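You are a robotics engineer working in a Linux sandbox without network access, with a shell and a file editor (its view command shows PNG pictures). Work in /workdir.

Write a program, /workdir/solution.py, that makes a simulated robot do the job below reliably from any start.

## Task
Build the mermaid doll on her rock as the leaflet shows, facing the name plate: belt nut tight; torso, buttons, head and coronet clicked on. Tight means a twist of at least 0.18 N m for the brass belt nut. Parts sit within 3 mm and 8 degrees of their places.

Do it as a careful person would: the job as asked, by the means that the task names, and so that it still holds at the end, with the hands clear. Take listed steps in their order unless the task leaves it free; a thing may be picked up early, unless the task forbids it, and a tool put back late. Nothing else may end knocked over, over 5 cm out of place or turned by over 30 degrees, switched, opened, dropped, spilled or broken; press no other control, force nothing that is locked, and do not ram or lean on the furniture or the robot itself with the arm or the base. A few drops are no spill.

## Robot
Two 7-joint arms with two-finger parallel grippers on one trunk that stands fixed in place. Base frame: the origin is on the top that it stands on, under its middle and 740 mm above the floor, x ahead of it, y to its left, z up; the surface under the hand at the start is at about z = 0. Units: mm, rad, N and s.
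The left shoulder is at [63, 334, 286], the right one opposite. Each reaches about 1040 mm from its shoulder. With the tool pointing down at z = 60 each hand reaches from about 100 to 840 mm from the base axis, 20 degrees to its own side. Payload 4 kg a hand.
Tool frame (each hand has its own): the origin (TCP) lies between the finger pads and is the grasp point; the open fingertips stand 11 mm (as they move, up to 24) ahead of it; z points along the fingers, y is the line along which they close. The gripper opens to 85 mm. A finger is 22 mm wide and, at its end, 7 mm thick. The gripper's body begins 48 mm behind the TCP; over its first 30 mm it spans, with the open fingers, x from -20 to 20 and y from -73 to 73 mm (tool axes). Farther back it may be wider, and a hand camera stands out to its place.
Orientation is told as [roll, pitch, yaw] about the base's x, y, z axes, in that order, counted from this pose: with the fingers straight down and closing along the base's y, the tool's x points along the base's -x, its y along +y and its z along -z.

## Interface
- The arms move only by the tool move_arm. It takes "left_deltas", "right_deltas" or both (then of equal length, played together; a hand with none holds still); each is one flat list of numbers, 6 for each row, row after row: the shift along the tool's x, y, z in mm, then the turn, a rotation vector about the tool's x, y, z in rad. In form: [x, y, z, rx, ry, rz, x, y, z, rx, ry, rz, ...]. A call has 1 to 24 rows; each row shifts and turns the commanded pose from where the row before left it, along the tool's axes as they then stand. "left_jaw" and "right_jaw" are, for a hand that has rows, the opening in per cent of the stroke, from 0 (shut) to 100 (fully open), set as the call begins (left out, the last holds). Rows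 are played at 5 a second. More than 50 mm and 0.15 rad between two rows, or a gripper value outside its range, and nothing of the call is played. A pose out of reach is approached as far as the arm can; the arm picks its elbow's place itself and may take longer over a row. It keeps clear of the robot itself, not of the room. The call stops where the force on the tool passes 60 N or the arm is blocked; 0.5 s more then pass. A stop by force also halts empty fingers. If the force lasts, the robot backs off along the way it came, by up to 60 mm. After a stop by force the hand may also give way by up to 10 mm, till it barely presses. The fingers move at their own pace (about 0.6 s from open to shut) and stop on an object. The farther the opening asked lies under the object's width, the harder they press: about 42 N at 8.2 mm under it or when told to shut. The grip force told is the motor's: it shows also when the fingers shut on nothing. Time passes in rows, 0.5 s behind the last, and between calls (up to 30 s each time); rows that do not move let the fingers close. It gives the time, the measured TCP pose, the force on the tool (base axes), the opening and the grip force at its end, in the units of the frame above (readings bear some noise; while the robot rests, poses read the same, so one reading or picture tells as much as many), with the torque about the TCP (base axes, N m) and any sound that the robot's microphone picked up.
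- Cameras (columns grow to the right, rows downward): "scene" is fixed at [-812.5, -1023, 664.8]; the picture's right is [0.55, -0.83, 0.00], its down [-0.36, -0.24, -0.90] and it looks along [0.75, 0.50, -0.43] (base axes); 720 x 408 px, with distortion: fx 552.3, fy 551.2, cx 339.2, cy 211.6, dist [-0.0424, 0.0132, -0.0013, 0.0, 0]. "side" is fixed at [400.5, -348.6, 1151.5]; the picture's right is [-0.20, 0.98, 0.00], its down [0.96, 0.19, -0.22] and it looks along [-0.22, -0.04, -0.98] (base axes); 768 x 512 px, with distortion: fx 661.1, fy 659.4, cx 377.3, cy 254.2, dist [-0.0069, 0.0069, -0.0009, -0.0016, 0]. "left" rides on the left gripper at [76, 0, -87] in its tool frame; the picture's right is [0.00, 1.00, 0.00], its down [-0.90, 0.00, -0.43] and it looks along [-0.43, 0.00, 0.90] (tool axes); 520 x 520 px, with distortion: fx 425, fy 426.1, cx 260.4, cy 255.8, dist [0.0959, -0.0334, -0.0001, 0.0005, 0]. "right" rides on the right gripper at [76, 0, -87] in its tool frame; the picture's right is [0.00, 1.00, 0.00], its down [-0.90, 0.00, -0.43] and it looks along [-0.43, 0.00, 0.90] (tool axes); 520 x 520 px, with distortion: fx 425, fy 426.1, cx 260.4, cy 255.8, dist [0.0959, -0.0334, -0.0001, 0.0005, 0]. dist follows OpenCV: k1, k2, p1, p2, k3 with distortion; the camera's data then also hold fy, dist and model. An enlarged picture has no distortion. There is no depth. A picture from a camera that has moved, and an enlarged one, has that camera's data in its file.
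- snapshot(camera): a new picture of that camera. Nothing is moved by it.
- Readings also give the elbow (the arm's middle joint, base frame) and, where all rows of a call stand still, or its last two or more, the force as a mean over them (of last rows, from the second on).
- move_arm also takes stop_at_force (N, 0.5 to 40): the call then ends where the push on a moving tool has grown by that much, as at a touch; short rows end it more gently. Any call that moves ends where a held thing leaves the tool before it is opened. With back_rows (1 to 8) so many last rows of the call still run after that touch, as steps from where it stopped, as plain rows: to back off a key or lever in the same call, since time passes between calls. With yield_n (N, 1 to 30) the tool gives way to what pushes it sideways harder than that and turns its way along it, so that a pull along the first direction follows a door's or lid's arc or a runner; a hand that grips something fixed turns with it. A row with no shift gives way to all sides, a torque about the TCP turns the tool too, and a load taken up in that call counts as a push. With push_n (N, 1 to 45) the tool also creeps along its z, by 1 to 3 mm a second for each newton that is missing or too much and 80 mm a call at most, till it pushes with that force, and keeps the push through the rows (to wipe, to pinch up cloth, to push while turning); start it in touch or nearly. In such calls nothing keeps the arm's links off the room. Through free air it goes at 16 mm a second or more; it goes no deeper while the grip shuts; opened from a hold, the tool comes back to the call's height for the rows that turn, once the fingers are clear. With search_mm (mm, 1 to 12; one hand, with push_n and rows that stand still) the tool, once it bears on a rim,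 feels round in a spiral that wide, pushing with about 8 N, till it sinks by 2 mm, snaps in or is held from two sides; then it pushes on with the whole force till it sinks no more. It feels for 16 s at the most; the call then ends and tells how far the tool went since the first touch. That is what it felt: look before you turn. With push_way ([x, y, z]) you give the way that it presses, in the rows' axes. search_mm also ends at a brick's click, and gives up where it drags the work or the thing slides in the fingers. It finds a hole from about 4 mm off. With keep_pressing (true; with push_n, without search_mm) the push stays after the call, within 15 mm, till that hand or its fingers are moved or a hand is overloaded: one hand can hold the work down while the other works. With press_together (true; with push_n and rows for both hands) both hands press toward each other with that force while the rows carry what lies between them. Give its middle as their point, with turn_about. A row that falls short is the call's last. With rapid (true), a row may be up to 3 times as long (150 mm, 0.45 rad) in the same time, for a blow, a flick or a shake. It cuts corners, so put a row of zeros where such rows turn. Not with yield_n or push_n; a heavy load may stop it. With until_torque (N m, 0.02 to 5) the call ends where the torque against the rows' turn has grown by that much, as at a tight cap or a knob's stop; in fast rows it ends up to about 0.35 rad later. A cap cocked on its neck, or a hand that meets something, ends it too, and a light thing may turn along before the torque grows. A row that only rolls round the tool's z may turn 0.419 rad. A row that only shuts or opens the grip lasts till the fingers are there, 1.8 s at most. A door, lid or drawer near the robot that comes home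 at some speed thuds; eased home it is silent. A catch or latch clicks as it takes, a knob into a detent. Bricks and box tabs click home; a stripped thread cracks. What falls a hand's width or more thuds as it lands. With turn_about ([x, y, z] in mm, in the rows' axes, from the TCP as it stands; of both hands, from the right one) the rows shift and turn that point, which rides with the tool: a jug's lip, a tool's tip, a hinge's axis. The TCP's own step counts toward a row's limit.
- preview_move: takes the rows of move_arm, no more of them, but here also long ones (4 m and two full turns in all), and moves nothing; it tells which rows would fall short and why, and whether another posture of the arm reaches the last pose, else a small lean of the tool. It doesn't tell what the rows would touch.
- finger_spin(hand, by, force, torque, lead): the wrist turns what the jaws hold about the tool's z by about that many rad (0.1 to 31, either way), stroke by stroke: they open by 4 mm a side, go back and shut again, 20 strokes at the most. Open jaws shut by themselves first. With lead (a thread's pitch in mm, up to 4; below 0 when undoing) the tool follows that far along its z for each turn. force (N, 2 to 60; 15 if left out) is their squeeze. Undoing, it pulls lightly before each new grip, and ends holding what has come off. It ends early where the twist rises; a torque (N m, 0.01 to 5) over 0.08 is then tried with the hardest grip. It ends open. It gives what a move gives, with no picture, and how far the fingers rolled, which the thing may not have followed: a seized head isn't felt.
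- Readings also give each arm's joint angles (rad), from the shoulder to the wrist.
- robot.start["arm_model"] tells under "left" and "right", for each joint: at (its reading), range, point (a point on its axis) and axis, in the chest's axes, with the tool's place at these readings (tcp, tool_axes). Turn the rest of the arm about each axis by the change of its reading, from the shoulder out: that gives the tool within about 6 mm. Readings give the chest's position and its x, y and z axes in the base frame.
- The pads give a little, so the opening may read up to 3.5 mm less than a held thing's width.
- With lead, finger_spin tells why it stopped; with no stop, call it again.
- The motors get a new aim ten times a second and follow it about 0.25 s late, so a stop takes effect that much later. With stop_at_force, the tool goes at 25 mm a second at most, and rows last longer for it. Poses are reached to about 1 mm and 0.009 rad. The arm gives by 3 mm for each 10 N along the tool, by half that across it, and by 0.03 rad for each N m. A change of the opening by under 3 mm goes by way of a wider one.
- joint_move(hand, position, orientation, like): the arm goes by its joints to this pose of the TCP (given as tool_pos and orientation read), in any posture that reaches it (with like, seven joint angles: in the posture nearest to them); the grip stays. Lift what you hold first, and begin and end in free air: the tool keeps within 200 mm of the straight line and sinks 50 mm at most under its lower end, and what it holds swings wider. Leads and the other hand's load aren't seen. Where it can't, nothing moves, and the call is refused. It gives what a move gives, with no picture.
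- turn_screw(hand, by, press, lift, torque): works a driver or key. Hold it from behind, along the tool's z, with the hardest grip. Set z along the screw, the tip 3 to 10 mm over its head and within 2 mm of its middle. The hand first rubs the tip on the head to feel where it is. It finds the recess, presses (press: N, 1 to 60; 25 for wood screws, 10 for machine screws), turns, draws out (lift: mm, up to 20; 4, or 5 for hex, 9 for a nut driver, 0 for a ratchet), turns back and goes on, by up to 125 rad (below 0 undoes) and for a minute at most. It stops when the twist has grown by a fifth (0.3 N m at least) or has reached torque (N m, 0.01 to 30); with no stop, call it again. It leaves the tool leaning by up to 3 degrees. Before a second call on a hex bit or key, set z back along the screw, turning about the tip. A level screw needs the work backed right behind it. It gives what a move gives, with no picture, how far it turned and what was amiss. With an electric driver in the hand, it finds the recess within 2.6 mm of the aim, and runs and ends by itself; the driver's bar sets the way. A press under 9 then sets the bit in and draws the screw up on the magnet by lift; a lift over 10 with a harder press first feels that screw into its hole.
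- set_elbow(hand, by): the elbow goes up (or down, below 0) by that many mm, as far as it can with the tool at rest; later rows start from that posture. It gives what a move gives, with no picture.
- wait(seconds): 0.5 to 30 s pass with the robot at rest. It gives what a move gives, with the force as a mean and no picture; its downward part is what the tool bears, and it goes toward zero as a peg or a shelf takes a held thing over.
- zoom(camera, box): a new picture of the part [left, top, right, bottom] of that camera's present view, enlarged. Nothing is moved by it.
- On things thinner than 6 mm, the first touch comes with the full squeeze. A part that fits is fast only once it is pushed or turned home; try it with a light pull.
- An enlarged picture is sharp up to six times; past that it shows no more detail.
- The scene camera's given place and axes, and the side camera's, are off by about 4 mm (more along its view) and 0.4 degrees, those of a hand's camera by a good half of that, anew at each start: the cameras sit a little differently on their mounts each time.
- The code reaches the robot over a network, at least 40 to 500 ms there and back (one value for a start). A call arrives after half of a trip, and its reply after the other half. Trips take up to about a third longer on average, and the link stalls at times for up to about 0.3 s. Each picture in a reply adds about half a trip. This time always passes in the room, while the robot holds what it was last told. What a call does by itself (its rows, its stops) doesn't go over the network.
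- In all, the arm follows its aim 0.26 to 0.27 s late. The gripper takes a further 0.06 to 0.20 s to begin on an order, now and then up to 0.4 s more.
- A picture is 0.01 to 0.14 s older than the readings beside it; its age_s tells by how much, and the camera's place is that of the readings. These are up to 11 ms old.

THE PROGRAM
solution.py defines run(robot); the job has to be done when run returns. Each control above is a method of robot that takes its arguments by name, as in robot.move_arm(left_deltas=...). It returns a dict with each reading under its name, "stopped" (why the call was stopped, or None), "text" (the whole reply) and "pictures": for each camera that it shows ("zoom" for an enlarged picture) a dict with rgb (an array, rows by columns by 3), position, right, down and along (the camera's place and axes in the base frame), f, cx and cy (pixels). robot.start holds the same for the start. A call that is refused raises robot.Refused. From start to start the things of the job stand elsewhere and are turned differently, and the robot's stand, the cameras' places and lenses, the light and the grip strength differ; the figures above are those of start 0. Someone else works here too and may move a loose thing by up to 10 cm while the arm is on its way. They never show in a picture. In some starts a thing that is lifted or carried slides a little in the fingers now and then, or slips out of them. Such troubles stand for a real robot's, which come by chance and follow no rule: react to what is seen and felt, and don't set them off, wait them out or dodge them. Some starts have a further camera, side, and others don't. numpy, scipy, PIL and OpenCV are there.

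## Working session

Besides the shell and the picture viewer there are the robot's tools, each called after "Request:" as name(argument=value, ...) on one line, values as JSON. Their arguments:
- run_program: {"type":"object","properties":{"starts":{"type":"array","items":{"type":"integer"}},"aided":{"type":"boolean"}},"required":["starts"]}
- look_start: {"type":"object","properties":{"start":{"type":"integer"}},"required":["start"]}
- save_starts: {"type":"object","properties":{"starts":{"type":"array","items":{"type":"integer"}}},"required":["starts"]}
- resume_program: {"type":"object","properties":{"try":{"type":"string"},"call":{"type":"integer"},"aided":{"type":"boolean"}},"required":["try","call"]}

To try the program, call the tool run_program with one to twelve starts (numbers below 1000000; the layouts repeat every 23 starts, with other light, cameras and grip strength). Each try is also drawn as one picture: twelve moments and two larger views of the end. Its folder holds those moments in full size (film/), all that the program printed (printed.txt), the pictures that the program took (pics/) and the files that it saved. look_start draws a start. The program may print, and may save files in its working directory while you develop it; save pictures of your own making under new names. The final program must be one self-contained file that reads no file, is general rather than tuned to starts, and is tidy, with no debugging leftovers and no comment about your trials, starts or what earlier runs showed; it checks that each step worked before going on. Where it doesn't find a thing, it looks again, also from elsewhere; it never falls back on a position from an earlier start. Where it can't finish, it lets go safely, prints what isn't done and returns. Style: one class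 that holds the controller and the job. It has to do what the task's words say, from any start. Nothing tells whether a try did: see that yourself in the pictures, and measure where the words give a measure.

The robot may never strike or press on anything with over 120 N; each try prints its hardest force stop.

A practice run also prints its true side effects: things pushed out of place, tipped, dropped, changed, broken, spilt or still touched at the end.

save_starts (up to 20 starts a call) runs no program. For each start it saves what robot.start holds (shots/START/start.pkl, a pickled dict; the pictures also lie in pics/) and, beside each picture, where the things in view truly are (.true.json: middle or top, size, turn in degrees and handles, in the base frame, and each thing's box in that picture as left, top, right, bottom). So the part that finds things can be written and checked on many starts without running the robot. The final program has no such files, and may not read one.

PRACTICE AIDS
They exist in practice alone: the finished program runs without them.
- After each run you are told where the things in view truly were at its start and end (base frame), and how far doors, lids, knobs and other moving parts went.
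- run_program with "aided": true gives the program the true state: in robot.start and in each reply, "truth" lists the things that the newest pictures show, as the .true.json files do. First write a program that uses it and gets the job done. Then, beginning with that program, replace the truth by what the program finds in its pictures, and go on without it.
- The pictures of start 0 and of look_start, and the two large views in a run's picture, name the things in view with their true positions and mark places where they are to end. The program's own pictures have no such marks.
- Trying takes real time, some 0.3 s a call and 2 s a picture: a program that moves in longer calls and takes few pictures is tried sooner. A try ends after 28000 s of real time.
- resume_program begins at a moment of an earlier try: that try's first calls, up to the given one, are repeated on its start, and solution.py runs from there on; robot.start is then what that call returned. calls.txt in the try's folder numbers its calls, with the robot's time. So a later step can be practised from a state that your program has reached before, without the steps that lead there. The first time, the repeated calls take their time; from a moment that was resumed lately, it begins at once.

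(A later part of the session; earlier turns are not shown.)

```bash
cd /workdir && cat src/00_head.py src/01_robot.py src/02_colours.py src/03_shapes.py src/04_parts.py src/05_class.py
```

```text
"""Builds the mermaid doll on her rock.

Lengths are in mm and angles in degrees, except where the robot's own calls want radians. Every thing has a frame
with its origin at the foot of its hole or rod, z up and -y toward the name plate. Poses are 4 x 4 arrays.
"""
import itertools
from collections import namedtuple

import cv2
import numpy as np
from scipy.spatial import ConvexHull, cKDTree
from scipy.spatial.transform import Rotation

_LEVEL = (np.arange(240) + 0.5) / 120 - 1
_TURN = np.arange(240) * np.pi * (3 - 5 ** 0.5)
BALL = 1.01 * np.c_[np.sqrt(1 - _LEVEL ** 2) * np.cos(_TURN), np.sqrt(1 - _LEVEL ** 2) * np.sin(_TURN), _LEVEL]
UP = np.array([0.0, 0.0, 1.0])

HANDS = ("left", "right")
SHOULDER = {"left": np.array([60.0, 330.0, 286.0]), "right": np.array([60.0, -330.0, 286.0])}
UPPER_ARM, FOREARM, WRIST = 420.8, 314.3, 309.5
POINTING_DOWN = np.diag([-1.0, 1.0, -1.0, 1.0])
STROKE = 85.0
# The hand camera in the tool's frame, and its lens.
CAMERA = np.array([[0, -0.9028, -0.4301, 75.7], [1, 0, 0, 0], [0, -0.4301, 0.9028, -86.7], [0, 0, 0, 1]])
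PICTURE = 520

# Hue (degrees) and strength against the table's colour, and the spreads across and along the hue.
COLOURS = {
    "red": (32, 0.41, 0.04, 0.08), "weed": (141, 0.30, 0.04, 0.07), "orange": (53, 0.33, 0.03, 0.06),
    "brass": (70, 0.31, 0.03, 0.07), "teal": (-143, 0.30, 0.05, 0.06), "purple": (-70, 0.24, 0.045, 0.055),
    "yellow": (77, 0.32, 0.03, 0.06), "white": (-106, 0.0, 0.02, 0.03), "pink": (-27, 0.14, 0.05, 0.035),
    "green": (146, 0.21, 0.035, 0.045), "blue": (-108, 0.34, 0.045, 0.07), "button": (46, 0.37, 0.03, 0.06),
    "wood": (60, 0.14, 0.02, 0.03), "silver": (-104, 0.02, 0.025, 0.04), "skin": (-108, 0.095, 0.025, 0.03),
    "yarn": (37, 0.60, 0.05, 0.11), "stone": (-110, 0.04, 0.03, 0.04), "dark": (-110, 0.05, 0.08, 0.1),
}

# Colours that stand out by being lighter or darker than what is behind them.
LIGHTNESS = {"white": 1, "silver": 1, "stone": -1}
# How far a ribbed or toothed rim strays from the smooth outline.
ROUGHNESS = {"yellow": 0.7, "white": 0.35, "stone": 1.5, "yarn": 0.5}
# Convex pieces by colour. A lathe is x, y, depth to width, and pairs of radius and height; a tube is a row of
# x, y, z and radius; blades are a row of heading, foot and length, and one of per cent along, reach and half sizes.
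# A piece whose colour is not listed above takes room and hides others, but isn't looked for.
_ARM = [("skin", "lathe", 0, 0, 1, [7.2, 0, 8.2, 2, 8.2, 8.1, 7, 10.1]),
        ("skin", "tube", [-11.8, 0, 2.7, 5.4, -15.7, 0.6, -13, 5.5, -17.7, -0.5, -28.7, 4.9, -17.3, -8.3, -36.6, 4.5,
                          -16.1, -19.4, -43, 3.6]),
        ("skin", "egg", -15, -27.4, -46.5, 3.1, 7.6, 5.4, 0),
        ("fingers", "prism", -57, -45, [-16, -30, -13, -30, -12, -43, -16, -43])]
SHAPES = {
    "rock": [("brass", "lathe", 0, 0, 1, [2.9, 28, 2.9, 151.7, 2, 153.7]),
             ("brass", "lathe", 0, 0, 1, [2, 153.5, 2, 174.8, 1.3, 176.5]),
             ("brass", "mirror", "lathe", 70, -30, 1, [1.9, 28, 1.9, 36.8, 1.3, 38]),
             ("brass", "mirror", "lathe", 72, 22, 1, [1.9, 28, 1.9, 36.8, 1.3, 38]),
             ("plate", "box", -25, 25, -87, -82, 7, 19), ("base", "lathe", 0, 0, 0.765, [111, 0, 112, 15, 101, 28])],
    "boulder": [("stone", "lathe", 0, 0, 0.76, [108, 0, 109, 15, 101, 28])],
    "tray": [("wood", "box", -108.4, 98, -127.5, 118, 0, 8),
             ("post", "box", -39, -30, 85, 94, 8, 76), ("post", "box", 20, 29, 85, 94, 8, 76),
             ("post", "lathe", 62.7, 0, 1, [5.5, 8, 5.5, 73]), ("post", "lathe", 62.7, 0, 1, [2.3, 73, 2.3, 85]),
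             ("post", "lathe", -34.6, 89.5, 1, [3, 76, 3, 88]), ("post", "lathe", 24.4, 89.5, 1, [3, 76, 3, 88])],
    "urchin": [("white", "lathe", 0, 0, 1, [9.8, 0, 14.6, 4.5, 14.9, 9.5, 13.3, 14.9, 9.3, 18.1, 4, 19])],
    "starfish": [("orange", "lathe", 0, 0, 1, [9, 0, 9.2, 4.6, 8.9, 9.1, 6.1, 14]),
                 ("orange", "round", 5, "tube", [9.1, 0, 6.1, 5.3, 18.6, 0, 3.1, 2.5])],
    "seaweed": [("weed", "lathe", 0, 0, 1, [10.5, 0, 10.5, 8.8, 7.3, 14]),
                ("weed", "blades", [17, 13, 55.4, 137, 13, 43.2, 258, 13, 34.2],
                 [0, 1.5, 1.5, 1, 20, 5.4, 3.5, 2, 37, 8.1, 4.6, 2.2, 47, 7.2, 4.6, 2.4, 68, 4.7, 3.8, 1.6,
                  84, 6.7, 2.9, 1.3, 100, 9.2, 1.7, 0.8])],
    "coral": [("red", "lathe", 0, 0, 1, [10.5, 0, 10.5, 8.8, 7.3, 14]),
              ("red", "tube", [0, 0, 14.8, 4.8, 1.2, 0, 29.9, 4, 0, 0, 43.1, 3.4, -2, 0, 57.6, 2.9]),
              ("red", "tube", [1.6, 0, 25.3, 2.6, 8.6, 0, 32.5, 2.6, 10.9, 0, 42.5, 2.1]),
              ("red", "tube", [0.3, 0.4, 42.3, 2.8, 4.7, 7.2, 49.5, 2.6, 5.9, 9.3, 59.8, 2.1]),
              ("red", "tube", [-1.2, 1.1, 31.2, 2.7, -4.4, 7.2, 37.4, 2.8, -5.6, 9.4, 47.8, 2.1]),
              ("red", "tube", [-0.5, -1.6, 37.7, 3.6, -4.2, -7.1, 42.3, 2.5, -5.4, -9.6, 52.7, 2.1])],
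    "fin": [("pink", "lathe", 0, 0, 1, [10.9, 0, 12.8, 2, 13, 8.4, 10.3, 12]),
            ("pink", "egg", 0, -16.8, 5.9, 10.7, 10.6, 5.7, 0),
            ("pink", "mirror", "egg", 21, -41.9, 5.4, 30.5, 15.1, 5, -60)],
    "purple": [("purple", "lathe", 0, 0, 1, [11.1, 0, 14.9, 9.5, 16.4, 20.8, 13.7, 24])],
    "blue": [("blue", "lathe", 0, 0, 1, [14.2, 0, 19, 9.7, 20.9, 20.6, 18.5, 24])],
    "teal": [("teal", "lathe", 0, 0, 1, [18.9, 0, 23.2, 10, 24.8, 20.5, 22.3, 24])],
    "green": [("green", "lathe", 0, 0, 1, [23.1, 0, 26.2, 9.9, 26.8, 20.6, 24.3, 24])],
    "frill": [("yellow", "lathe", 0, 0, 1, [27.8, 0, 27.4, 4, 25.2, 10])],
    "nut": [("brass", "lathe", 0, 0, 1, [13, 0, 14.1, 0.9, 14, 10, 12.6, 12])],
    "torso": [("skin", "lathe", 0, 0, 0.8, [13.7, 0, 15, 8.3, 17.4, 30.9, 18.1, 41.2, 17.8, 49.6, 8.8, 54.6]),
              ("skin", "lathe", 0, 0, 1, [7.5, 54, 7.2, 63]),
              ("skin", "mirror", "box", 15, 32.3, -5.7, 5.7, 37.2, 42),
              ("brass", "mirror", "box", 25.7, 30.3, -2.3, 2.3, 42, 58.9),
              ("wood", "lathe", 0, 0, 1, [3.8, 62, 3.8, 76.7, 3.2, 78.6]),
              ("purple", "mirror", "egg", 9.4, -12.8, 34.7, 7.2, 2.3, 5.3, 17.7)],
    "right arm": _ARM,
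    "left arm": [(colour, "flip", *entry) for colour, *entry in _ARM],
    "button": [("button", "lathe", 0, 0, 1, [7.6, 0, 7.9, 0.7, 8, 7.4, 6.4, 8.9, 3, 10.3])],
    "necklace": [("silver", "lathe", 0, 0, 1, [9.8, 0, 11, 1.2, 11.4, 5.9, 10.4, 7]),
                 ("white", "round", 12, "tube", [11.3, 0, 3.7, 2.5])],
    "head": [("skin", "lathe", 0, 0, 1, [10, 0, 15.3, 5.8, 19.5, 15.4, 20.3, 26.3, 19.3, 34.9, 15.3, 42.3, 5, 45]),
             ("skin", "egg", 0, -19.6, 20.2, 1.9, 2.1, 2.7, 0),
             ("brass", "lathe", 0, 0, 1, [2.3, 44, 2.3, 58.8, 1.6, 60.4])],
    "wig": [("yarn", "lathe", 0, 0, 1, [22.7, -8.7, 19.3, -2.5, 15.3, 0.9, 4, 2]),
            ("yarn", "mirror", "arc", -5, 45, 2, [15.3, 0, 23, -8.1, 28, -20, 26.9, -37.2, 23, -37.5, 21, -14]),
            ("yarn", "arc", 45, 135, 4, [16.5, 0, 23.2, -8.3, 28.1, -21.4, 27.5, -53.4, 23, -54.6, 21, -14])],
    "coronet": [("chrome", "lathe", 0, 0, 1, [9, 0, 9.5, 12]), ("silver", "lathe", 0, 0, 1, [10.2, 11.8, 9.3, 13.1]),
                ("white", "round", 8, "tube", [8.5, 0, 13.8, 1.7])],
}


# A grip: the point between the pads in the part's frame, the part's width there, and the turns of the line along
# which the fingers may close (0 is the part's y).
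Grip = namedtuple("Grip", "place width closings")
ANY_WAY = tuple(range(0, 360, 15))
ALONG_X, ALONG_Y = (90, 270), (0, 180)
NEAR_X = tuple(turn for turn in ANY_WAY if 45 <= turn % 180 <= 135)
# A part, in the leaflet's order. host and place: where it ends; peg: how far it slides on; period: the turn that
# leaves it looking the same (0: round); tilt: how far the hand may lean while fitting it; fixing: what holds it.
Part = namedtuple("Part", "shape host place peg period tilt fixing grips")
PARTS = {
    "urchin": Part("urchin", "rock", (70, -30, 28), 10, 0, 24, None, [Grip((0, 0, 8), 30, ANY_WAY)]),
    "starfish": Part("starfish", "rock", (-70, -30, 28), 10, 72, 12, None, [Grip((5, 0, 3), 40, ALONG_Y)]),
    "seaweed": Part("seaweed", "rock", (72, 22, 28), 10, 360, 24, None, [Grip((0, 0, 6), 21, ANY_WAY)]),
    "coral": Part("coral", "rock", (-72, 22, 28), 10, 360, 24, None, [Grip((0, 0, 6), 21, ANY_WAY)]),
    "fin": Part("fin", "rock", (0, 0, 28), 149, 360, 24, None,
                [Grip((0, 0, 6), 26, NEAR_X), Grip((0, -20.6, 5), 67, ALONG_Y)]),
    "purple tail section": Part("purple", "rock", (0, 0, 40), 137, 0, 39, None, [Grip((0, 0, 19), 33, ANY_WAY)]),
    "blue tail section": Part("blue", "rock", (0, 0, 64), 113, 0, 39, None, [Grip((0, 0, 19), 42, ANY_WAY)]),
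    "teal tail section": Part("teal", "rock", (0, 0, 88), 89, 0, 39, None, [Grip((0, 0, 19), 50, ANY_WAY)]),
    "green tail section": Part("green", "rock", (0, 0, 112), 65, 0, 39, None, [Grip((0, 0, 19), 54, ANY_WAY)]),
    "frill": Part("frill", "rock", (0, 0, 136), 41, 0, 12, None, [Grip((0, 0, 5), 56, ANY_WAY)]),
    "nut": Part("nut", "rock", (0, 0, 146), 31, 0, 0, "thread", [Grip((0, 0, 6), 28, ANY_WAY)]),
    "torso": Part("torso", "rock", (0, 0, 158), 19, 360, 12, "click", [Grip((0, -0.7, 42), 30, ALONG_Y)]),
    "right arm": Part("right arm", "torso", (-28, 0, 42), 17, 360, 24, None, [Grip((-3, 0, 5), 16, ALONG_Y)]),
    "left arm": Part("left arm", "torso", (28, 0, 42), 17, 360, 24, None, [Grip((3, 0, 5), 16, ALONG_Y)]),
    "right button": Part("button", "torso", (-28, 0, 52), 7, 0, 12, "click", [Grip((0, 0, 5), 16, ANY_WAY)]),
    "left button": Part("button", "torso", (28, 0, 52), 7, 0, 12, "click", [Grip((0, 0, 5), 16, ANY_WAY)]),
    "necklace": Part("necklace", "torso", (0, 0, 55), 24, 0, 12, None, [Grip((0, 0, 3), 27, ANY_WAY)]),
    "head": Part("head", "torso", (0, 0, 63), 16, 360, 12, "click", [Grip((0, 0, 25), 41, NEAR_X)]),
    "wig": Part("wig", "head", (0, 0, 45), 16, 360, 24, None, [Grip((0, 0, -19), 56, ALONG_X)]),
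    "coronet": Part("coronet", "head", (0, 0, 47), 14, 0, 12, "click", [Grip((0, 0, 7), 19, ANY_WAY)]),
}
# Where the parts that come on the tray lie in its frame.
ON_TRAY = {
    "torso": (-66.5, 0, 8), "head": (0, 0, 8), "wig": (62.7, 0, 75), "right arm": (-34.6, 89.5, 76),
    "left arm": (24.4, 89.5, 76), "right button": (-82, -84.6, 8), "left button": (-42.8, -84.6, 8),
    "necklace": (10.2, -84.6, 8), "coronet": (62.7, -84.6, 8),
}
TILTS = (0, -12, 12, -24, 24, -30, 34, -38, 39)
SEEN = 0.33  # the least score of a fit that counts as seeing a thing
NUT_TORQUE = 0.25
# Where round its aim a part is tried that bears on the tip of its peg.
PECKS = [radius * np.array([np.cos(turn), np.sin(turn), 0]) for radius, count in ((0, 1), (1.4, 6), (2.6, 8))
         for turn in np.arange(count) * 2 * np.pi / count]

Match = namedtuple("Match", "pose score mount")
Choice = namedtuple("Choice", "cost hand grip width")
Load = namedtuple("Load", "name pose width")


class Setback(Exception):
    """A step did not go as planned."""


class MermaidBuilder:
    """The controller of both arms and the job."""

    def __init__(self, robot):
        self.robot = robot
        self.readings = dict(robot.start)
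        self.shapes = {name: self.shape(entries) for name, entries in SHAPES.items()}
        self.shapes.update({name: self.shapes[part.shape] for name, part in PARTS.items()})
        self.clouds = {name: self.cloud(pieces) for name, pieces in self.shapes.items()}
        self.poses = {}  # the things that are not in a hand
        self.load = dict.fromkeys(HANDS)  # a hand's part and its pose in the tool's frame
        self.missing = {}  # where things were last seen
        self.taken = set()  # the parts that have been in a hand
        self.fitted = []
        self.room = None  # where the rock first stood, in front of the leaflet
        self.aim = {hand: self.tool(hand) for hand in HANDS}
        self.hand = "left"  # the hand at work; the other one keeps out of its way
        self.mount = {hand: np.eye(4) for hand in HANDS}
        self.white = {}
        self.barred = []  # tool poses that an arm failed to reach
```

```bash
cd /workdir && cat src/10_geometry.py src/20_fit.py src/25_look.py
```

```text
    # ------------------------------------------------------------------ geometry

    @staticmethod
    def frame(x=0.0, y=0.0, z=0.0, yaw=0.0, pitch=0.0, roll=0.0):
        """A 4 x 4 pose from a place (mm) and turns (degrees)."""
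        (ca, cb, cc), (sa, sb, sc) = (of(np.radians([yaw, pitch, roll])) for of in (np.cos, np.sin))
        return np.array([[ca * cb, ca * sb * sc - sa * cc, ca * sb * cc + sa * sc, x],
                         [sa * cb, sa * sb * sc + ca * cc, sa * sb * cc - ca * sc, y],
                         [-sb, cb * sc, cb * cc, z], [0, 0, 0, 1]])

    @staticmethod
    def twist(step):
        """A 4 x 4 pose from a shift and a rotation vector."""
        pose = np.eye(4)
        pose[:3, :3] = Rotation.from_rotvec(step[3:]).as_matrix()
        pose[:3, 3] = step[:3]
        return pose

    @staticmethod
    def untwist(pose):
        return np.r_[pose[:3, 3], Rotation.from_matrix(pose[:3, :3]).as_rotvec()]

    @staticmethod
    def carry(pose, points):
        return np.asarray(points, float) @ pose[:3, :3].T + pose[:3, 3]

    @staticmethod
    def shifted(pose, by):
        pose = pose.copy()
        pose[:3, 3] += by
        return pose

    @staticmethod
    def yaw_of(pose):
        return float(np.degrees(np.arctan2(pose[1, 0] - pose[0, 1], pose[0, 0] + pose[1, 1])))

    @staticmethod
    def lean_of(pose):
        return float(np.degrees(np.arccos(np.clip(pose[2, 2], -1, 1))))

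    @staticmethod
    def wrap(angle, period=360.0):
        return (angle + period / 2) % period - period / 2

    @classmethod
    def solid(cls, kind, *size):
        """The corner points of the convex pieces that one entry of a shape stands for."""
        if kind == "lathe":
            x, y, depth, profile = size
            radius, height = np.reshape(profile, (-1, 2)).T
            turn = np.linspace(0, 2 * np.pi, 40 if radius.max() > 6 else 16, endpoint=False)
            return [np.stack([x + np.outer(radius, np.cos(turn)), y + depth * np.outer(radius, np.sin(turn)),
                              np.outer(height, turn * 0 + 1)], -1).reshape(-1, 3)]
        if kind == "arc":
            first, last, count, profile = size
            radius, height = np.reshape(profile, (-1, 2)).T
            turns = np.radians(np.linspace(first, last, count + 1))
            return [np.stack([np.outer(radius, np.cos(turn)), np.outer(radius, np.sin(turn)),
                              np.outer(height, turn * 0 + 1)], -1).reshape(-1, 3)
                    for turn in np.linspace(turns[:-1], turns[1:], 4).T]
        if kind == "box":
            return [np.array(list(itertools.product(size[0:2], size[2:4], size[4:6])), float)]
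        if kind == "prism":
            rim = np.reshape(size[2], (-1, 2))
            return [np.vstack([np.c_[rim, np.full(len(rim), z)] for z in size[:2]])]
        if kind == "egg":
            return [cls.carry(cls.frame(*size[:3], size[6]), BALL * size[3:6])]
        if kind == "tube":
            balls = [node[:3] + BALL[::3] * node[3] for node in np.reshape(size[0], (-1, 4))]
            return [np.vstack(pair) for pair in zip(balls, balls[1:])] or balls
        if kind == "blades":
            turn = np.linspace(0, 2 * np.pi, 12, endpoint=False)
            rings = np.array([[np.c_[out * np.cos(way) + a * np.cos(turn), out * np.sin(way) + b * np.sin(turn),
                                     foot + share / 100 * length + 0 * turn]
                               for share, out, a, b in np.reshape(size[1], (-1, 4))]
                              for way, foot, length in np.reshape(size[0], (-1, 3)) * [np.pi / 180, 1, 1]])
            return list(np.concatenate([rings[:, :-1], rings[:, 1:]], 2).reshape(-1, 24, 3))
        if kind == "round":
            count = size[0]
            return [cls.carry(cls.frame(yaw=360 * k / count), piece)
                    for k in range(count) for piece in cls.solid(*size[1:])]
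        sides = {"mirror": (1, -1), "flip": (-1,)}[kind]
        return [piece * [side, 1, 1] for side in sides for piece in cls.solid(*size)]

    @classmethod
    def shape(cls, entries):
        """Convex pieces with their colours, bounding planes and bounding spheres."""
        pieces = []
        for colour, *entry in entries:
            for points in cls.solid(*entry):
                middle = (points.min(0) + points.max(0)) / 2
                pieces.append(dict(colour=colour, points=points, middle=middle,
                                   radius=np.linalg.norm(points - middle, axis=1).max(),
                                   planes=np.unique(ConvexHull(points).equations.round(4), axis=0)))
        return pieces

    @staticmethod
    def cloud(pieces):
        """Points about 3 mm apart on a shape's surface, and sparser on broad pieces."""
        found = []
        for piece in pieces:
            points = piece["points"]
            pitch = 3.0 if np.median(np.ptp(points, axis=0)) < 80 else 8.0
            corners = points[ConvexHull(points).simplices]
            count = int(np.ceil(np.linalg.norm(corners - np.roll(corners, 1, 1), axis=-1).max() / pitch))
            shares = np.array([(a, b, count - a - b) for a in range(count + 1) for b in range(count + 1 - a)]) / count
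            dense = np.vstack([points, np.einsum("sk,tkd->tsd", shares, corners).reshape(-1, 3)])
            found.append(dense[np.unique(np.round(dense / pitch), axis=0, return_index=True)[1]])
        return np.vstack(found)


    def merged(self, origin, poses):
        """One shape, in the frame of origin, from things at these poses."""
        pieces = []
        for name, pose in poses.items():
            local = np.linalg.inv(origin) @ pose
            pieces += [dict(piece, points=self.carry(local, piece["points"]), middle=self.carry(local, piece["middle"]),
                            planes=piece["planes"] @ np.linalg.inv(local)) for piece in self.shapes[name]]
        return pieces
    # ------------------------------------------------------------------ fitting shapes to pictures

    def project(self, view, points):
        seen = self.carry(view["inverse"], points)
        return seen[..., :2] / np.maximum(seen[..., 2:], 1.0) * view["f"] + view["centre"]

    @staticmethod
    def rays(view, pixels):
        """Directions in the base frame, scaled so that their factor is the depth."""
        flat = (np.asarray(pixels, float) - view["centre"]) / view["f"]
        return np.concatenate([flat, np.ones_like(flat[..., :1])], -1) @ view["pose"][:3, :3].T

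    def on_level(self, view, pixels, height):
        rays, eye = self.rays(view, pixels), view["pose"][:3, 3]
        return eye + rays * (height - eye[2]) / np.minimum(rays[..., 2:], -1e-3)

    def first_hits(self, view, pixels, things):
        """For each pixel the depth, the thing's number and the colour of what it shows."""
        rays = self.rays(view, pixels)
        depth = np.full(len(rays), np.inf)
        number = np.full(len(rays), -1)
        colour = np.full(len(rays), "", dtype="U12")
        square = (rays ** 2).sum(1)
        for k, (pieces, pose) in enumerate(things):
            eye = (view["pose"][:3, 3] - pose[:3, 3]) @ pose[:3, :3]
            ways = rays @ pose[:3, :3]
            for piece in pieces:
                to = piece["middle"] - eye
                near = np.flatnonzero(to @ to - (ways @ to) ** 2 / square < piece["radius"] ** 2)
                if not len(near):
                    continue
                planes = piece["planes"]
                slope = ways[near] @ planes[:, :3].T
                cut = -(planes[:, :3] @ eye + planes[:, 3]) / np.where(np.abs(slope) < 1e-9, 1e-9, slope)
                enter = np.where(slope < 0, cut, 0).max(1)
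                hit = (enter < np.where(slope < 0, np.inf, cut).min(1)) & (enter < depth[near])
                depth[near[hit]], number[near[hit]], colour[near[hit]] = enter[hit], k, piece["colour"]
        return depth, number, colour

    def outline(self, view, pieces, pose, others=()):
        """Visible outline points of a shape: places on it, pixels, outward normals and colours."""
        scale = view["f"] / max(self.carry(view["inverse"] @ pose, pieces[0]["middle"])[2], 30)
        step = max(2.0, 0.7 * scale)
        found = []
        for k, piece in enumerate(pieces):
            if piece["colour"] not in COLOURS:
                continue
            pixels = self.project(view, self.carry(pose, piece["points"]))
            first = cv2.convexHull(pixels.astype(np.float32), returnPoints=False).ravel()
            second = np.roll(first, -1)
            edge = pixels[second] - pixels[first]
            length = np.linalg.norm(edge, axis=1) + 1e-9
            ends = np.cumsum(length)
            along = np.arange(step / 2, min(ends[-1], 4000), step)
            i = np.searchsorted(ends, along)
            share = (1 - (ends[i] - along) / length[i])[:, None]
            found.append((piece["points"][first[i]] * (1 - share) + piece["points"][second[i]] * share,
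                          edge[i, ::-1] * [1, -1] / length[i, None], np.full(len(i), piece["colour"], dtype="U12"),
                          np.c_[np.full(len(i), k), first[i], second[i], share]))
        points, normals, colours, source = (np.concatenate(column) for column in zip(*found))
        placed = self.carry(pose, points)
        pixels, depth = self.project(view, placed), self.carry(view["inverse"], placed)[:, 2]
        keep = ((pixels > 4) & (pixels < np.array(view["rgb"].shape[1::-1]) - 5)).all(1) & (depth > 20)
        things = [(pieces, pose), *others, *view["hand"]]
        for offset in (0.3, 0.9, -0.3):
            i = np.flatnonzero(keep)
            hit, number, colour = self.first_hits(view, pixels[i] + normals[i] * offset * max(scale, 2.5), things)
            if offset > 0:
                keep[i] = (number < 0) | ((colour != colours[i]) & (hit > depth[i] - 0.5))
            else:
                keep[i] = (number < 0) | ((number == 0) & (colour == colours[i]))
        return dict(points=points[keep], pixels=pixels[keep], normals=normals[keep], colours=colours[keep],
                    source=source[keep], scale=scale)

    @staticmethod
    def chroma(rgb):
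        """Two shade-free colour coordinates; the table is at their origin."""
        red, green, blue = np.moveaxis(rgb, -1, 0)
        return np.stack([red - green, (red + green - 2 * blue) / 3 ** 0.5], -1) / (rgb.sum(-1) + 0.06)[..., None]

    @staticmethod
    def mismatch(chroma, colour):
        """How far colours lie from a named one, in units of its spread."""
        hue, strength, across, along = COLOURS[colour]
        cos, sin = np.cos(np.radians(hue)), np.sin(np.radians(hue))
        return np.hypot((chroma[..., 0] * cos + chroma[..., 1] * sin - strength) / along,
                        (chroma[..., 1] * cos - chroma[..., 0] * sin) / across)

    def edges(self, view, line, reach):
        """Edges across an outline within a reach (mm): their offsets (pixels) and weights."""
        reach = max(reach, *(2.5 * ROUGHNESS.get(colour, 0) for colour in set(line["colours"])))
        pitch = max(0.5, reach * line["scale"] / 18)
        blur = round(max(0.7, min(0.6 * pitch, 3.0)) * 2) / 2
        if blur not in view["blurred"]:
            view["blurred"][blur] = cv2.GaussianBlur(view["rgb"], (0, 0), blur)
        side = int(np.ceil(max(2.5, 0.3 * line["scale"]) / pitch))
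        offsets = np.arange(-18 - side, 19 + side) * pitch
        grid = (line["pixels"][:, None] + line["normals"][:, None] * offsets[:, None]).astype(np.float32)
        rgb = cv2.remap(view["blurred"][blur], grid[..., 0], grid[..., 1], cv2.INTER_LINEAR,
                        borderMode=cv2.BORDER_REPLICATE)
        slope = np.linalg.norm(np.gradient(rgb, axis=1), axis=-1)
        left, middle, right = (slope[:, side + k:side + k + 37] for k in (-1, 0, 1))
        where = offsets[side:-side] + pitch * np.clip(
            0.5 * (right - left) / np.maximum(2 * middle - left - right, 1e-9), -0.5, 0.5)
        inner, outer = rgb[:, :37], rgb[:, 2 * side:]
        contrast = np.linalg.norm(inner - outer, axis=-1) / (np.linalg.norm(inner + outer, axis=-1) / 2 + 0.15)
        weight = ((middle >= left) & (middle > right)) * contrast ** 2 / (contrast ** 2 + 0.1 ** 2)
        chroma, lighter = self.chroma(rgb), np.log((inner.sum(-1) + 0.1) / (outer.sum(-1) + 0.1))
        for colour in set(line["colours"]):
            rows = line["colours"] == colour
            off = self.mismatch(chroma[rows], colour)
            cue = 2 * (off[:, 2 * side:] - off[:, :37]) + np.maximum(30 * LIGHTNESS.get(colour, 0) * lighter[rows], 0)
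            gain = 1 / (1 + np.exp(np.clip(2.5 - cue, -20, 20)))
            weight[rows] *= (0.15 + 0.85 * gain) / (1 + (off[:, :37] / 3) ** 4)
        return where, weight

    def fit(self, views, pieces, pose, spread, reach=3.0, others=(), axes=None, camera=(0,) * 6):
        """Move a shape until its outline lies on the edges in the views.

        spread is how far (mm, degrees) it may shift and turn along the axes, which are its own unless given;
        camera is the same for the camera on its mount. The score is the share of the outline that found an edge."""
        axes = pose if axes is None else axes
        body = np.linalg.inv(axes) @ pose
        spread = np.maximum(np.r_[spread, camera] * np.tile(np.repeat([1, np.pi / 180], 3), 2), 1e-6)
        prior, state, score = np.diag(spread ** -2.0), np.zeros(12), 0.0
        for span in (reach, reach / 2, reach / 4 + 0.3, 0.8, 0.8)[0 if reach > 1.6 else 1:]:
            here, mount = axes @ self.twist(state[:6]), self.twist(state[6:])
            rows, offsets, weights, noise = [], [], [], []
            for view in views:
                view = dict(view, pose=view["pose"] @ mount, inverse=np.linalg.inv(view["pose"] @ mount))
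                line = self.outline(view, pieces, here @ body, others)
                if len(line["points"]) < 4:
                    continue
                where, weight = self.edges(view, line, span)
                local = self.carry(body, line["points"])
                seen = self.carry(view["inverse"] @ here, local)
                drift = np.c_[line["normals"], -(line["normals"] * seen[:, :2]).sum(1) / seen[:, 2]]
                drift *= view["f"] / seen[:, 2:] / line["scale"]
                pull = drift @ (view["inverse"] @ here)[:3, :3]
                rows.append(np.c_[drift @ (view["inverse"] @ axes)[:3, :3], np.cross(local, pull),
                                  -drift, np.cross(drift, seen)])
                offsets.append(where / line["scale"])
                weights.append(weight)
                noise.append(np.hypot([ROUGHNESS.get(colour, 0.2) for colour in line["colours"]], 0.5 / line["scale"]))
            if not rows:
                return Match(pose, 0.0, np.eye(4))
            rows, offsets, weights, noise = (np.concatenate(a) for a in (rows, offsets, weights, noise))
            step = np.zeros(12)
            for width in np.array([0.6, 0.5, 0.4, 0.3, 0.25, 0.2]) * span:
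                sigma = np.maximum(width, noise)
                belief = weights * np.exp(-0.5 * ((offsets - (rows @ step)[:, None]) / sigma[:, None]) ** 2)
                total = belief.sum(1)
                trust = total / (total + 0.25) / sigma ** 2 / 6
                aim = (belief * offsets).sum(1) / (total + 1e-9)
                step = np.linalg.solve((rows.T * trust) @ rows + prior, rows.T @ (trust * aim) - prior @ state)
            state += step
            miss = (offsets - (rows @ step)[:, None]) / (1.5 * noise[:, None])
            score = float((weights * np.exp(-0.5 * miss ** 2)).max(1).sum() / (len(rows) + 5))
        return Match(axes @ self.twist(state[:6]) @ body, score, self.twist(state[6:]))

    def matches(self, view, pieces, guesses, span, count=1, others=()):
        """Slide a shape's outline, drawn at each guess, up to span mm over a picture: the best poses and scores."""
        colour = next(piece["colour"] for piece in pieces if piece["colour"] in COLOURS)
        corners = np.vstack([piece["points"] for piece in pieces])
        middle = (corners.min(0) + corners.max(0)) / 2
        scale = view["f"] / max(self.carry(view["inverse"] @ guesses[0], middle)[2], 30)
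        shrink = min(1.0, 44 / (scale * np.ptp(corners, axis=0).max()))
        small = cv2.GaussianBlur(cv2.resize(view["rgb"], None, fx=shrink, fy=shrink, interpolation=cv2.INTER_AREA),
                                 (0, 0), 0.8)
        down, right = np.gradient(np.log(small + 0.12), axis=(0, 1))
        total = (right ** 2 + down ** 2).sum(-1) + 0.04 ** 2
        maps = [(right ** 2 - down ** 2).sum(-1) / total, 2 * (right * down).sum(-1) / total,
                1 / (1 + (self.mismatch(self.chroma(small), colour) / 2.5) ** 4)]
        found = []
        for guess in guesses:
            line = self.outline(view, pieces, guess, others)
            own = line["colours"] == colour
            if own.sum() < 8:
                continue
            anchor = self.carry(guess, line["points"][own].mean(0))
            centre = (self.project(view, anchor) + 0.5) * shrink - 0.5
            rim, (nx, ny) = (line["pixels"][own] + 0.5) * shrink - 0.5 - centre, line["normals"][own].T
            half = int(np.abs(rim).max()) + 4
            sums = []
            for picture, weight, inset in zip(maps, (nx ** 2 - ny ** 2, 2 * nx * ny, 1.0), (0, 0, 1.5)):
                kernel = np.zeros((2 * half + 1, 2 * half + 1), np.float32)
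                u, v = np.round(rim - inset * np.c_[nx, ny] + half).astype(int).T
                np.add.at(kernel, (v, u), weight / len(rim))
                sums.append(cv2.filter2D(picture.astype(np.float32), -1, kernel, borderType=cv2.BORDER_CONSTANT))
            score = (sums[0] + sums[1]) * sums[2]
            v, u = np.nonzero((score == cv2.dilate(score, np.ones((7, 7)))) & (score > 0.08))
            near = np.flatnonzero(np.hypot(u - centre[0], v - centre[1]) < span * scale * shrink + 1)
            for k in near[np.argsort(-score[v[near], u[near]])[:count]]:
                place = self.on_level(view, (np.array([u[k], v[k]]) + 0.5) / shrink - 0.5, anchor[2])
                found.append(Match(self.shifted(guess, place - anchor), float(score[v[k], u[k]]), None))
        best = []
        for match in sorted(found, key=lambda match: -match.score):
            moved = [np.linalg.norm(self.carry(match.pose - other.pose, corners[::7]), axis=1).mean() for other in best]
            if len(best) < count and min(moved, default=np.inf) > 4 / (scale * shrink):
                best.append(match)
        return best
    # ------------------------------------------------------------------ pictures

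    def table_colour(self, rgb):
        """The commonest colour of a picture that shows mostly table."""
        pixels = cv2.resize(rgb, None, fx=0.25, fy=0.25, interpolation=cv2.INTER_AREA).reshape(-1, 3).astype(float)
        pixels = pixels[pixels.sum(1) > 0.6 * np.percentile(pixels.sum(1), 70)]
        chroma = self.chroma(pixels)
        middle = np.median(chroma, axis=0)
        for radius in (0.04, 0.025, 0.015, 0.015):
            distance = np.linalg.norm(chroma - middle, axis=1)
            near = distance <= max(radius, np.percentile(distance, 10))
            middle = chroma[near].mean(0)
        return np.median(pixels[near], axis=0)

    def make_view(self, hand, picture):
        """A hand's picture without distortion and with the table's colour as grey, its camera and the fingers in it."""
        rgb, centre = picture["rgb"], np.array([picture["cx"], picture["cy"]])
        if "dist" in picture:
            given = np.array([[picture["f"], 0, centre[0]], [0, picture["fy"], centre[1]], [0, 0, 1]])
            plain = np.array([[picture["f"], 0, centre[0]], [0, picture["f"], centre[1]], [0, 0, 1]])
            grid = cv2.initUndistortRectifyMap(given, np.array(picture["dist"], float), None, plain,
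                                               rgb.shape[1::-1], cv2.CV_32FC1)
            rgb = cv2.remap(rgb, *grid, cv2.INTER_CUBIC, borderMode=cv2.BORDER_REPLICATE)
        if hand not in self.white:
            self.white[hand] = self.table_colour(rgb)
        axes = Rotation.from_matrix(np.c_[picture["right"], picture["down"], picture["along"]])
        pose = self.twist(np.r_[picture["position"], axes.as_rotvec()])
        tool = pose @ np.linalg.inv(CAMERA)
        fingers = self.shape([("hand", "box", *box * [1, 1, side, side, 1, 1])
                              for box in self.hand_boxes(self.opening(hand))[:4] for side in (1, -1)])
        pose = pose @ self.mount[hand]
        return dict(rgb=(rgb / self.white[hand]).astype(np.float32), f=picture["f"], centre=centre, pose=pose,
                    inverse=np.linalg.inv(pose), tool=tool, side=hand, hand=[(fingers, tool)], blurred={})

    def snapshot(self, hand):
        return self.make_view(hand, self.call("snapshot", camera=hand)["pictures"][hand])

    def close_up(self, hand, points, margin):
        """An enlarged picture of these points with a margin (mm) round them."""
        lens = self.robot.start["pictures"][hand]
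        seen = self.carry(np.linalg.inv(self.tool(hand) @ CAMERA @ self.mount[hand]), points)
        depth = np.maximum(seen[:, 2:], 60)
        flat = seen[:, :2] / depth
        flat *= 1 + lens["dist"][0] * np.minimum((flat ** 2).sum(1, keepdims=True), 0.5)
        pixels, rim = flat * lens["f"] + [lens["cx"], lens["cy"]], margin * lens["f"] / depth
        low, high = np.clip([(pixels - rim).min(0), (pixels + rim).max(0)], 0, PICTURE)
        half = np.clip((high - low).max() / 2, PICTURE / 12, PICTURE / 2 - 1)
        middle = np.clip((low + high) / 2, half + 0.5, PICTURE - half - 0.5)
        box = np.r_[middle - half, middle + half].tolist()
        return self.make_view(hand, self.call("zoom", camera=hand, box=box)["pictures"]["zoom"])

    def viewpoints(self, hand, point, distance, tilts):
        """Free poses of a hand that show a point from this distance: what each costs, its tilt and the pose."""
        points, found = self.obstacles(), []
        for tilt, heading in itertools.product(tilts, range(0, 360, 20)):
            pose = self.frame(yaw=heading, pitch=-tilt) @ POINTING_DOWN
            pose = self.shifted(pose, point - self.carry(pose @ CAMERA, [0, -0.08 * distance, distance]))
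            if self.gap(hand, pose, STROKE, points, 1) > 20 and not self.is_barred(hand, pose):
                found.append((self.strain(hand, pose), tilt, pose))
        return found

    def go_and_see(self, hand, point, distance, tilts=(0, -25, 15)):
        """Bring a hand to the handiest pose that shows a point."""
        now = self.aim[hand]
        found = [(cost + 0.2 * abs(tilt - tilts[0]) + 3 * np.linalg.norm(self.untwist(np.linalg.inv(now) @ pose)[3:]),
                  k, pose) for k, (cost, tilt, pose) in enumerate(self.viewpoints(hand, point, distance, tilts))]
        if not found:
            raise Setback("the %s hand has no view of that place" % hand)
        self.use(hand)
        self.travel(hand, min(found)[2], None if self.load[hand] else STROKE)

    def company(self, view, *without):
        """The shapes and poses of the known things in a view."""
        poses, load, found = dict(self.poses), self.load[view["side"]], []
        if load:
            poses[load.name] = view["tool"] @ load.pose
        for name, pose in poses.items():
            pixels = self.project(view, self.carry(pose, self.clouds[name]))
            if name not in without and (pixels.max(0) > -20).all() and (pixels.min(0) < PICTURE + 20).all():
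                found.append((self.shapes[name], pose))
        return found

    def middle(self, name, pose):
        return self.carry(pose, (self.clouds[name].min(0) + self.clouds[name].max(0)) / 2)

    def turned(self, pose, turn):
        """A pose turned about the vertical through its origin."""
        return self.shifted(self.frame(yaw=turn) @ self.shifted(pose, -pose[:3, 3]), pose[:3, 3])

    def upright(self, pose):
        return self.frame(*pose[:3, 3], self.yaw_of(pose))

    @staticmethod
    def best(matches):
        return max(matches, key=lambda match: match.score)
```

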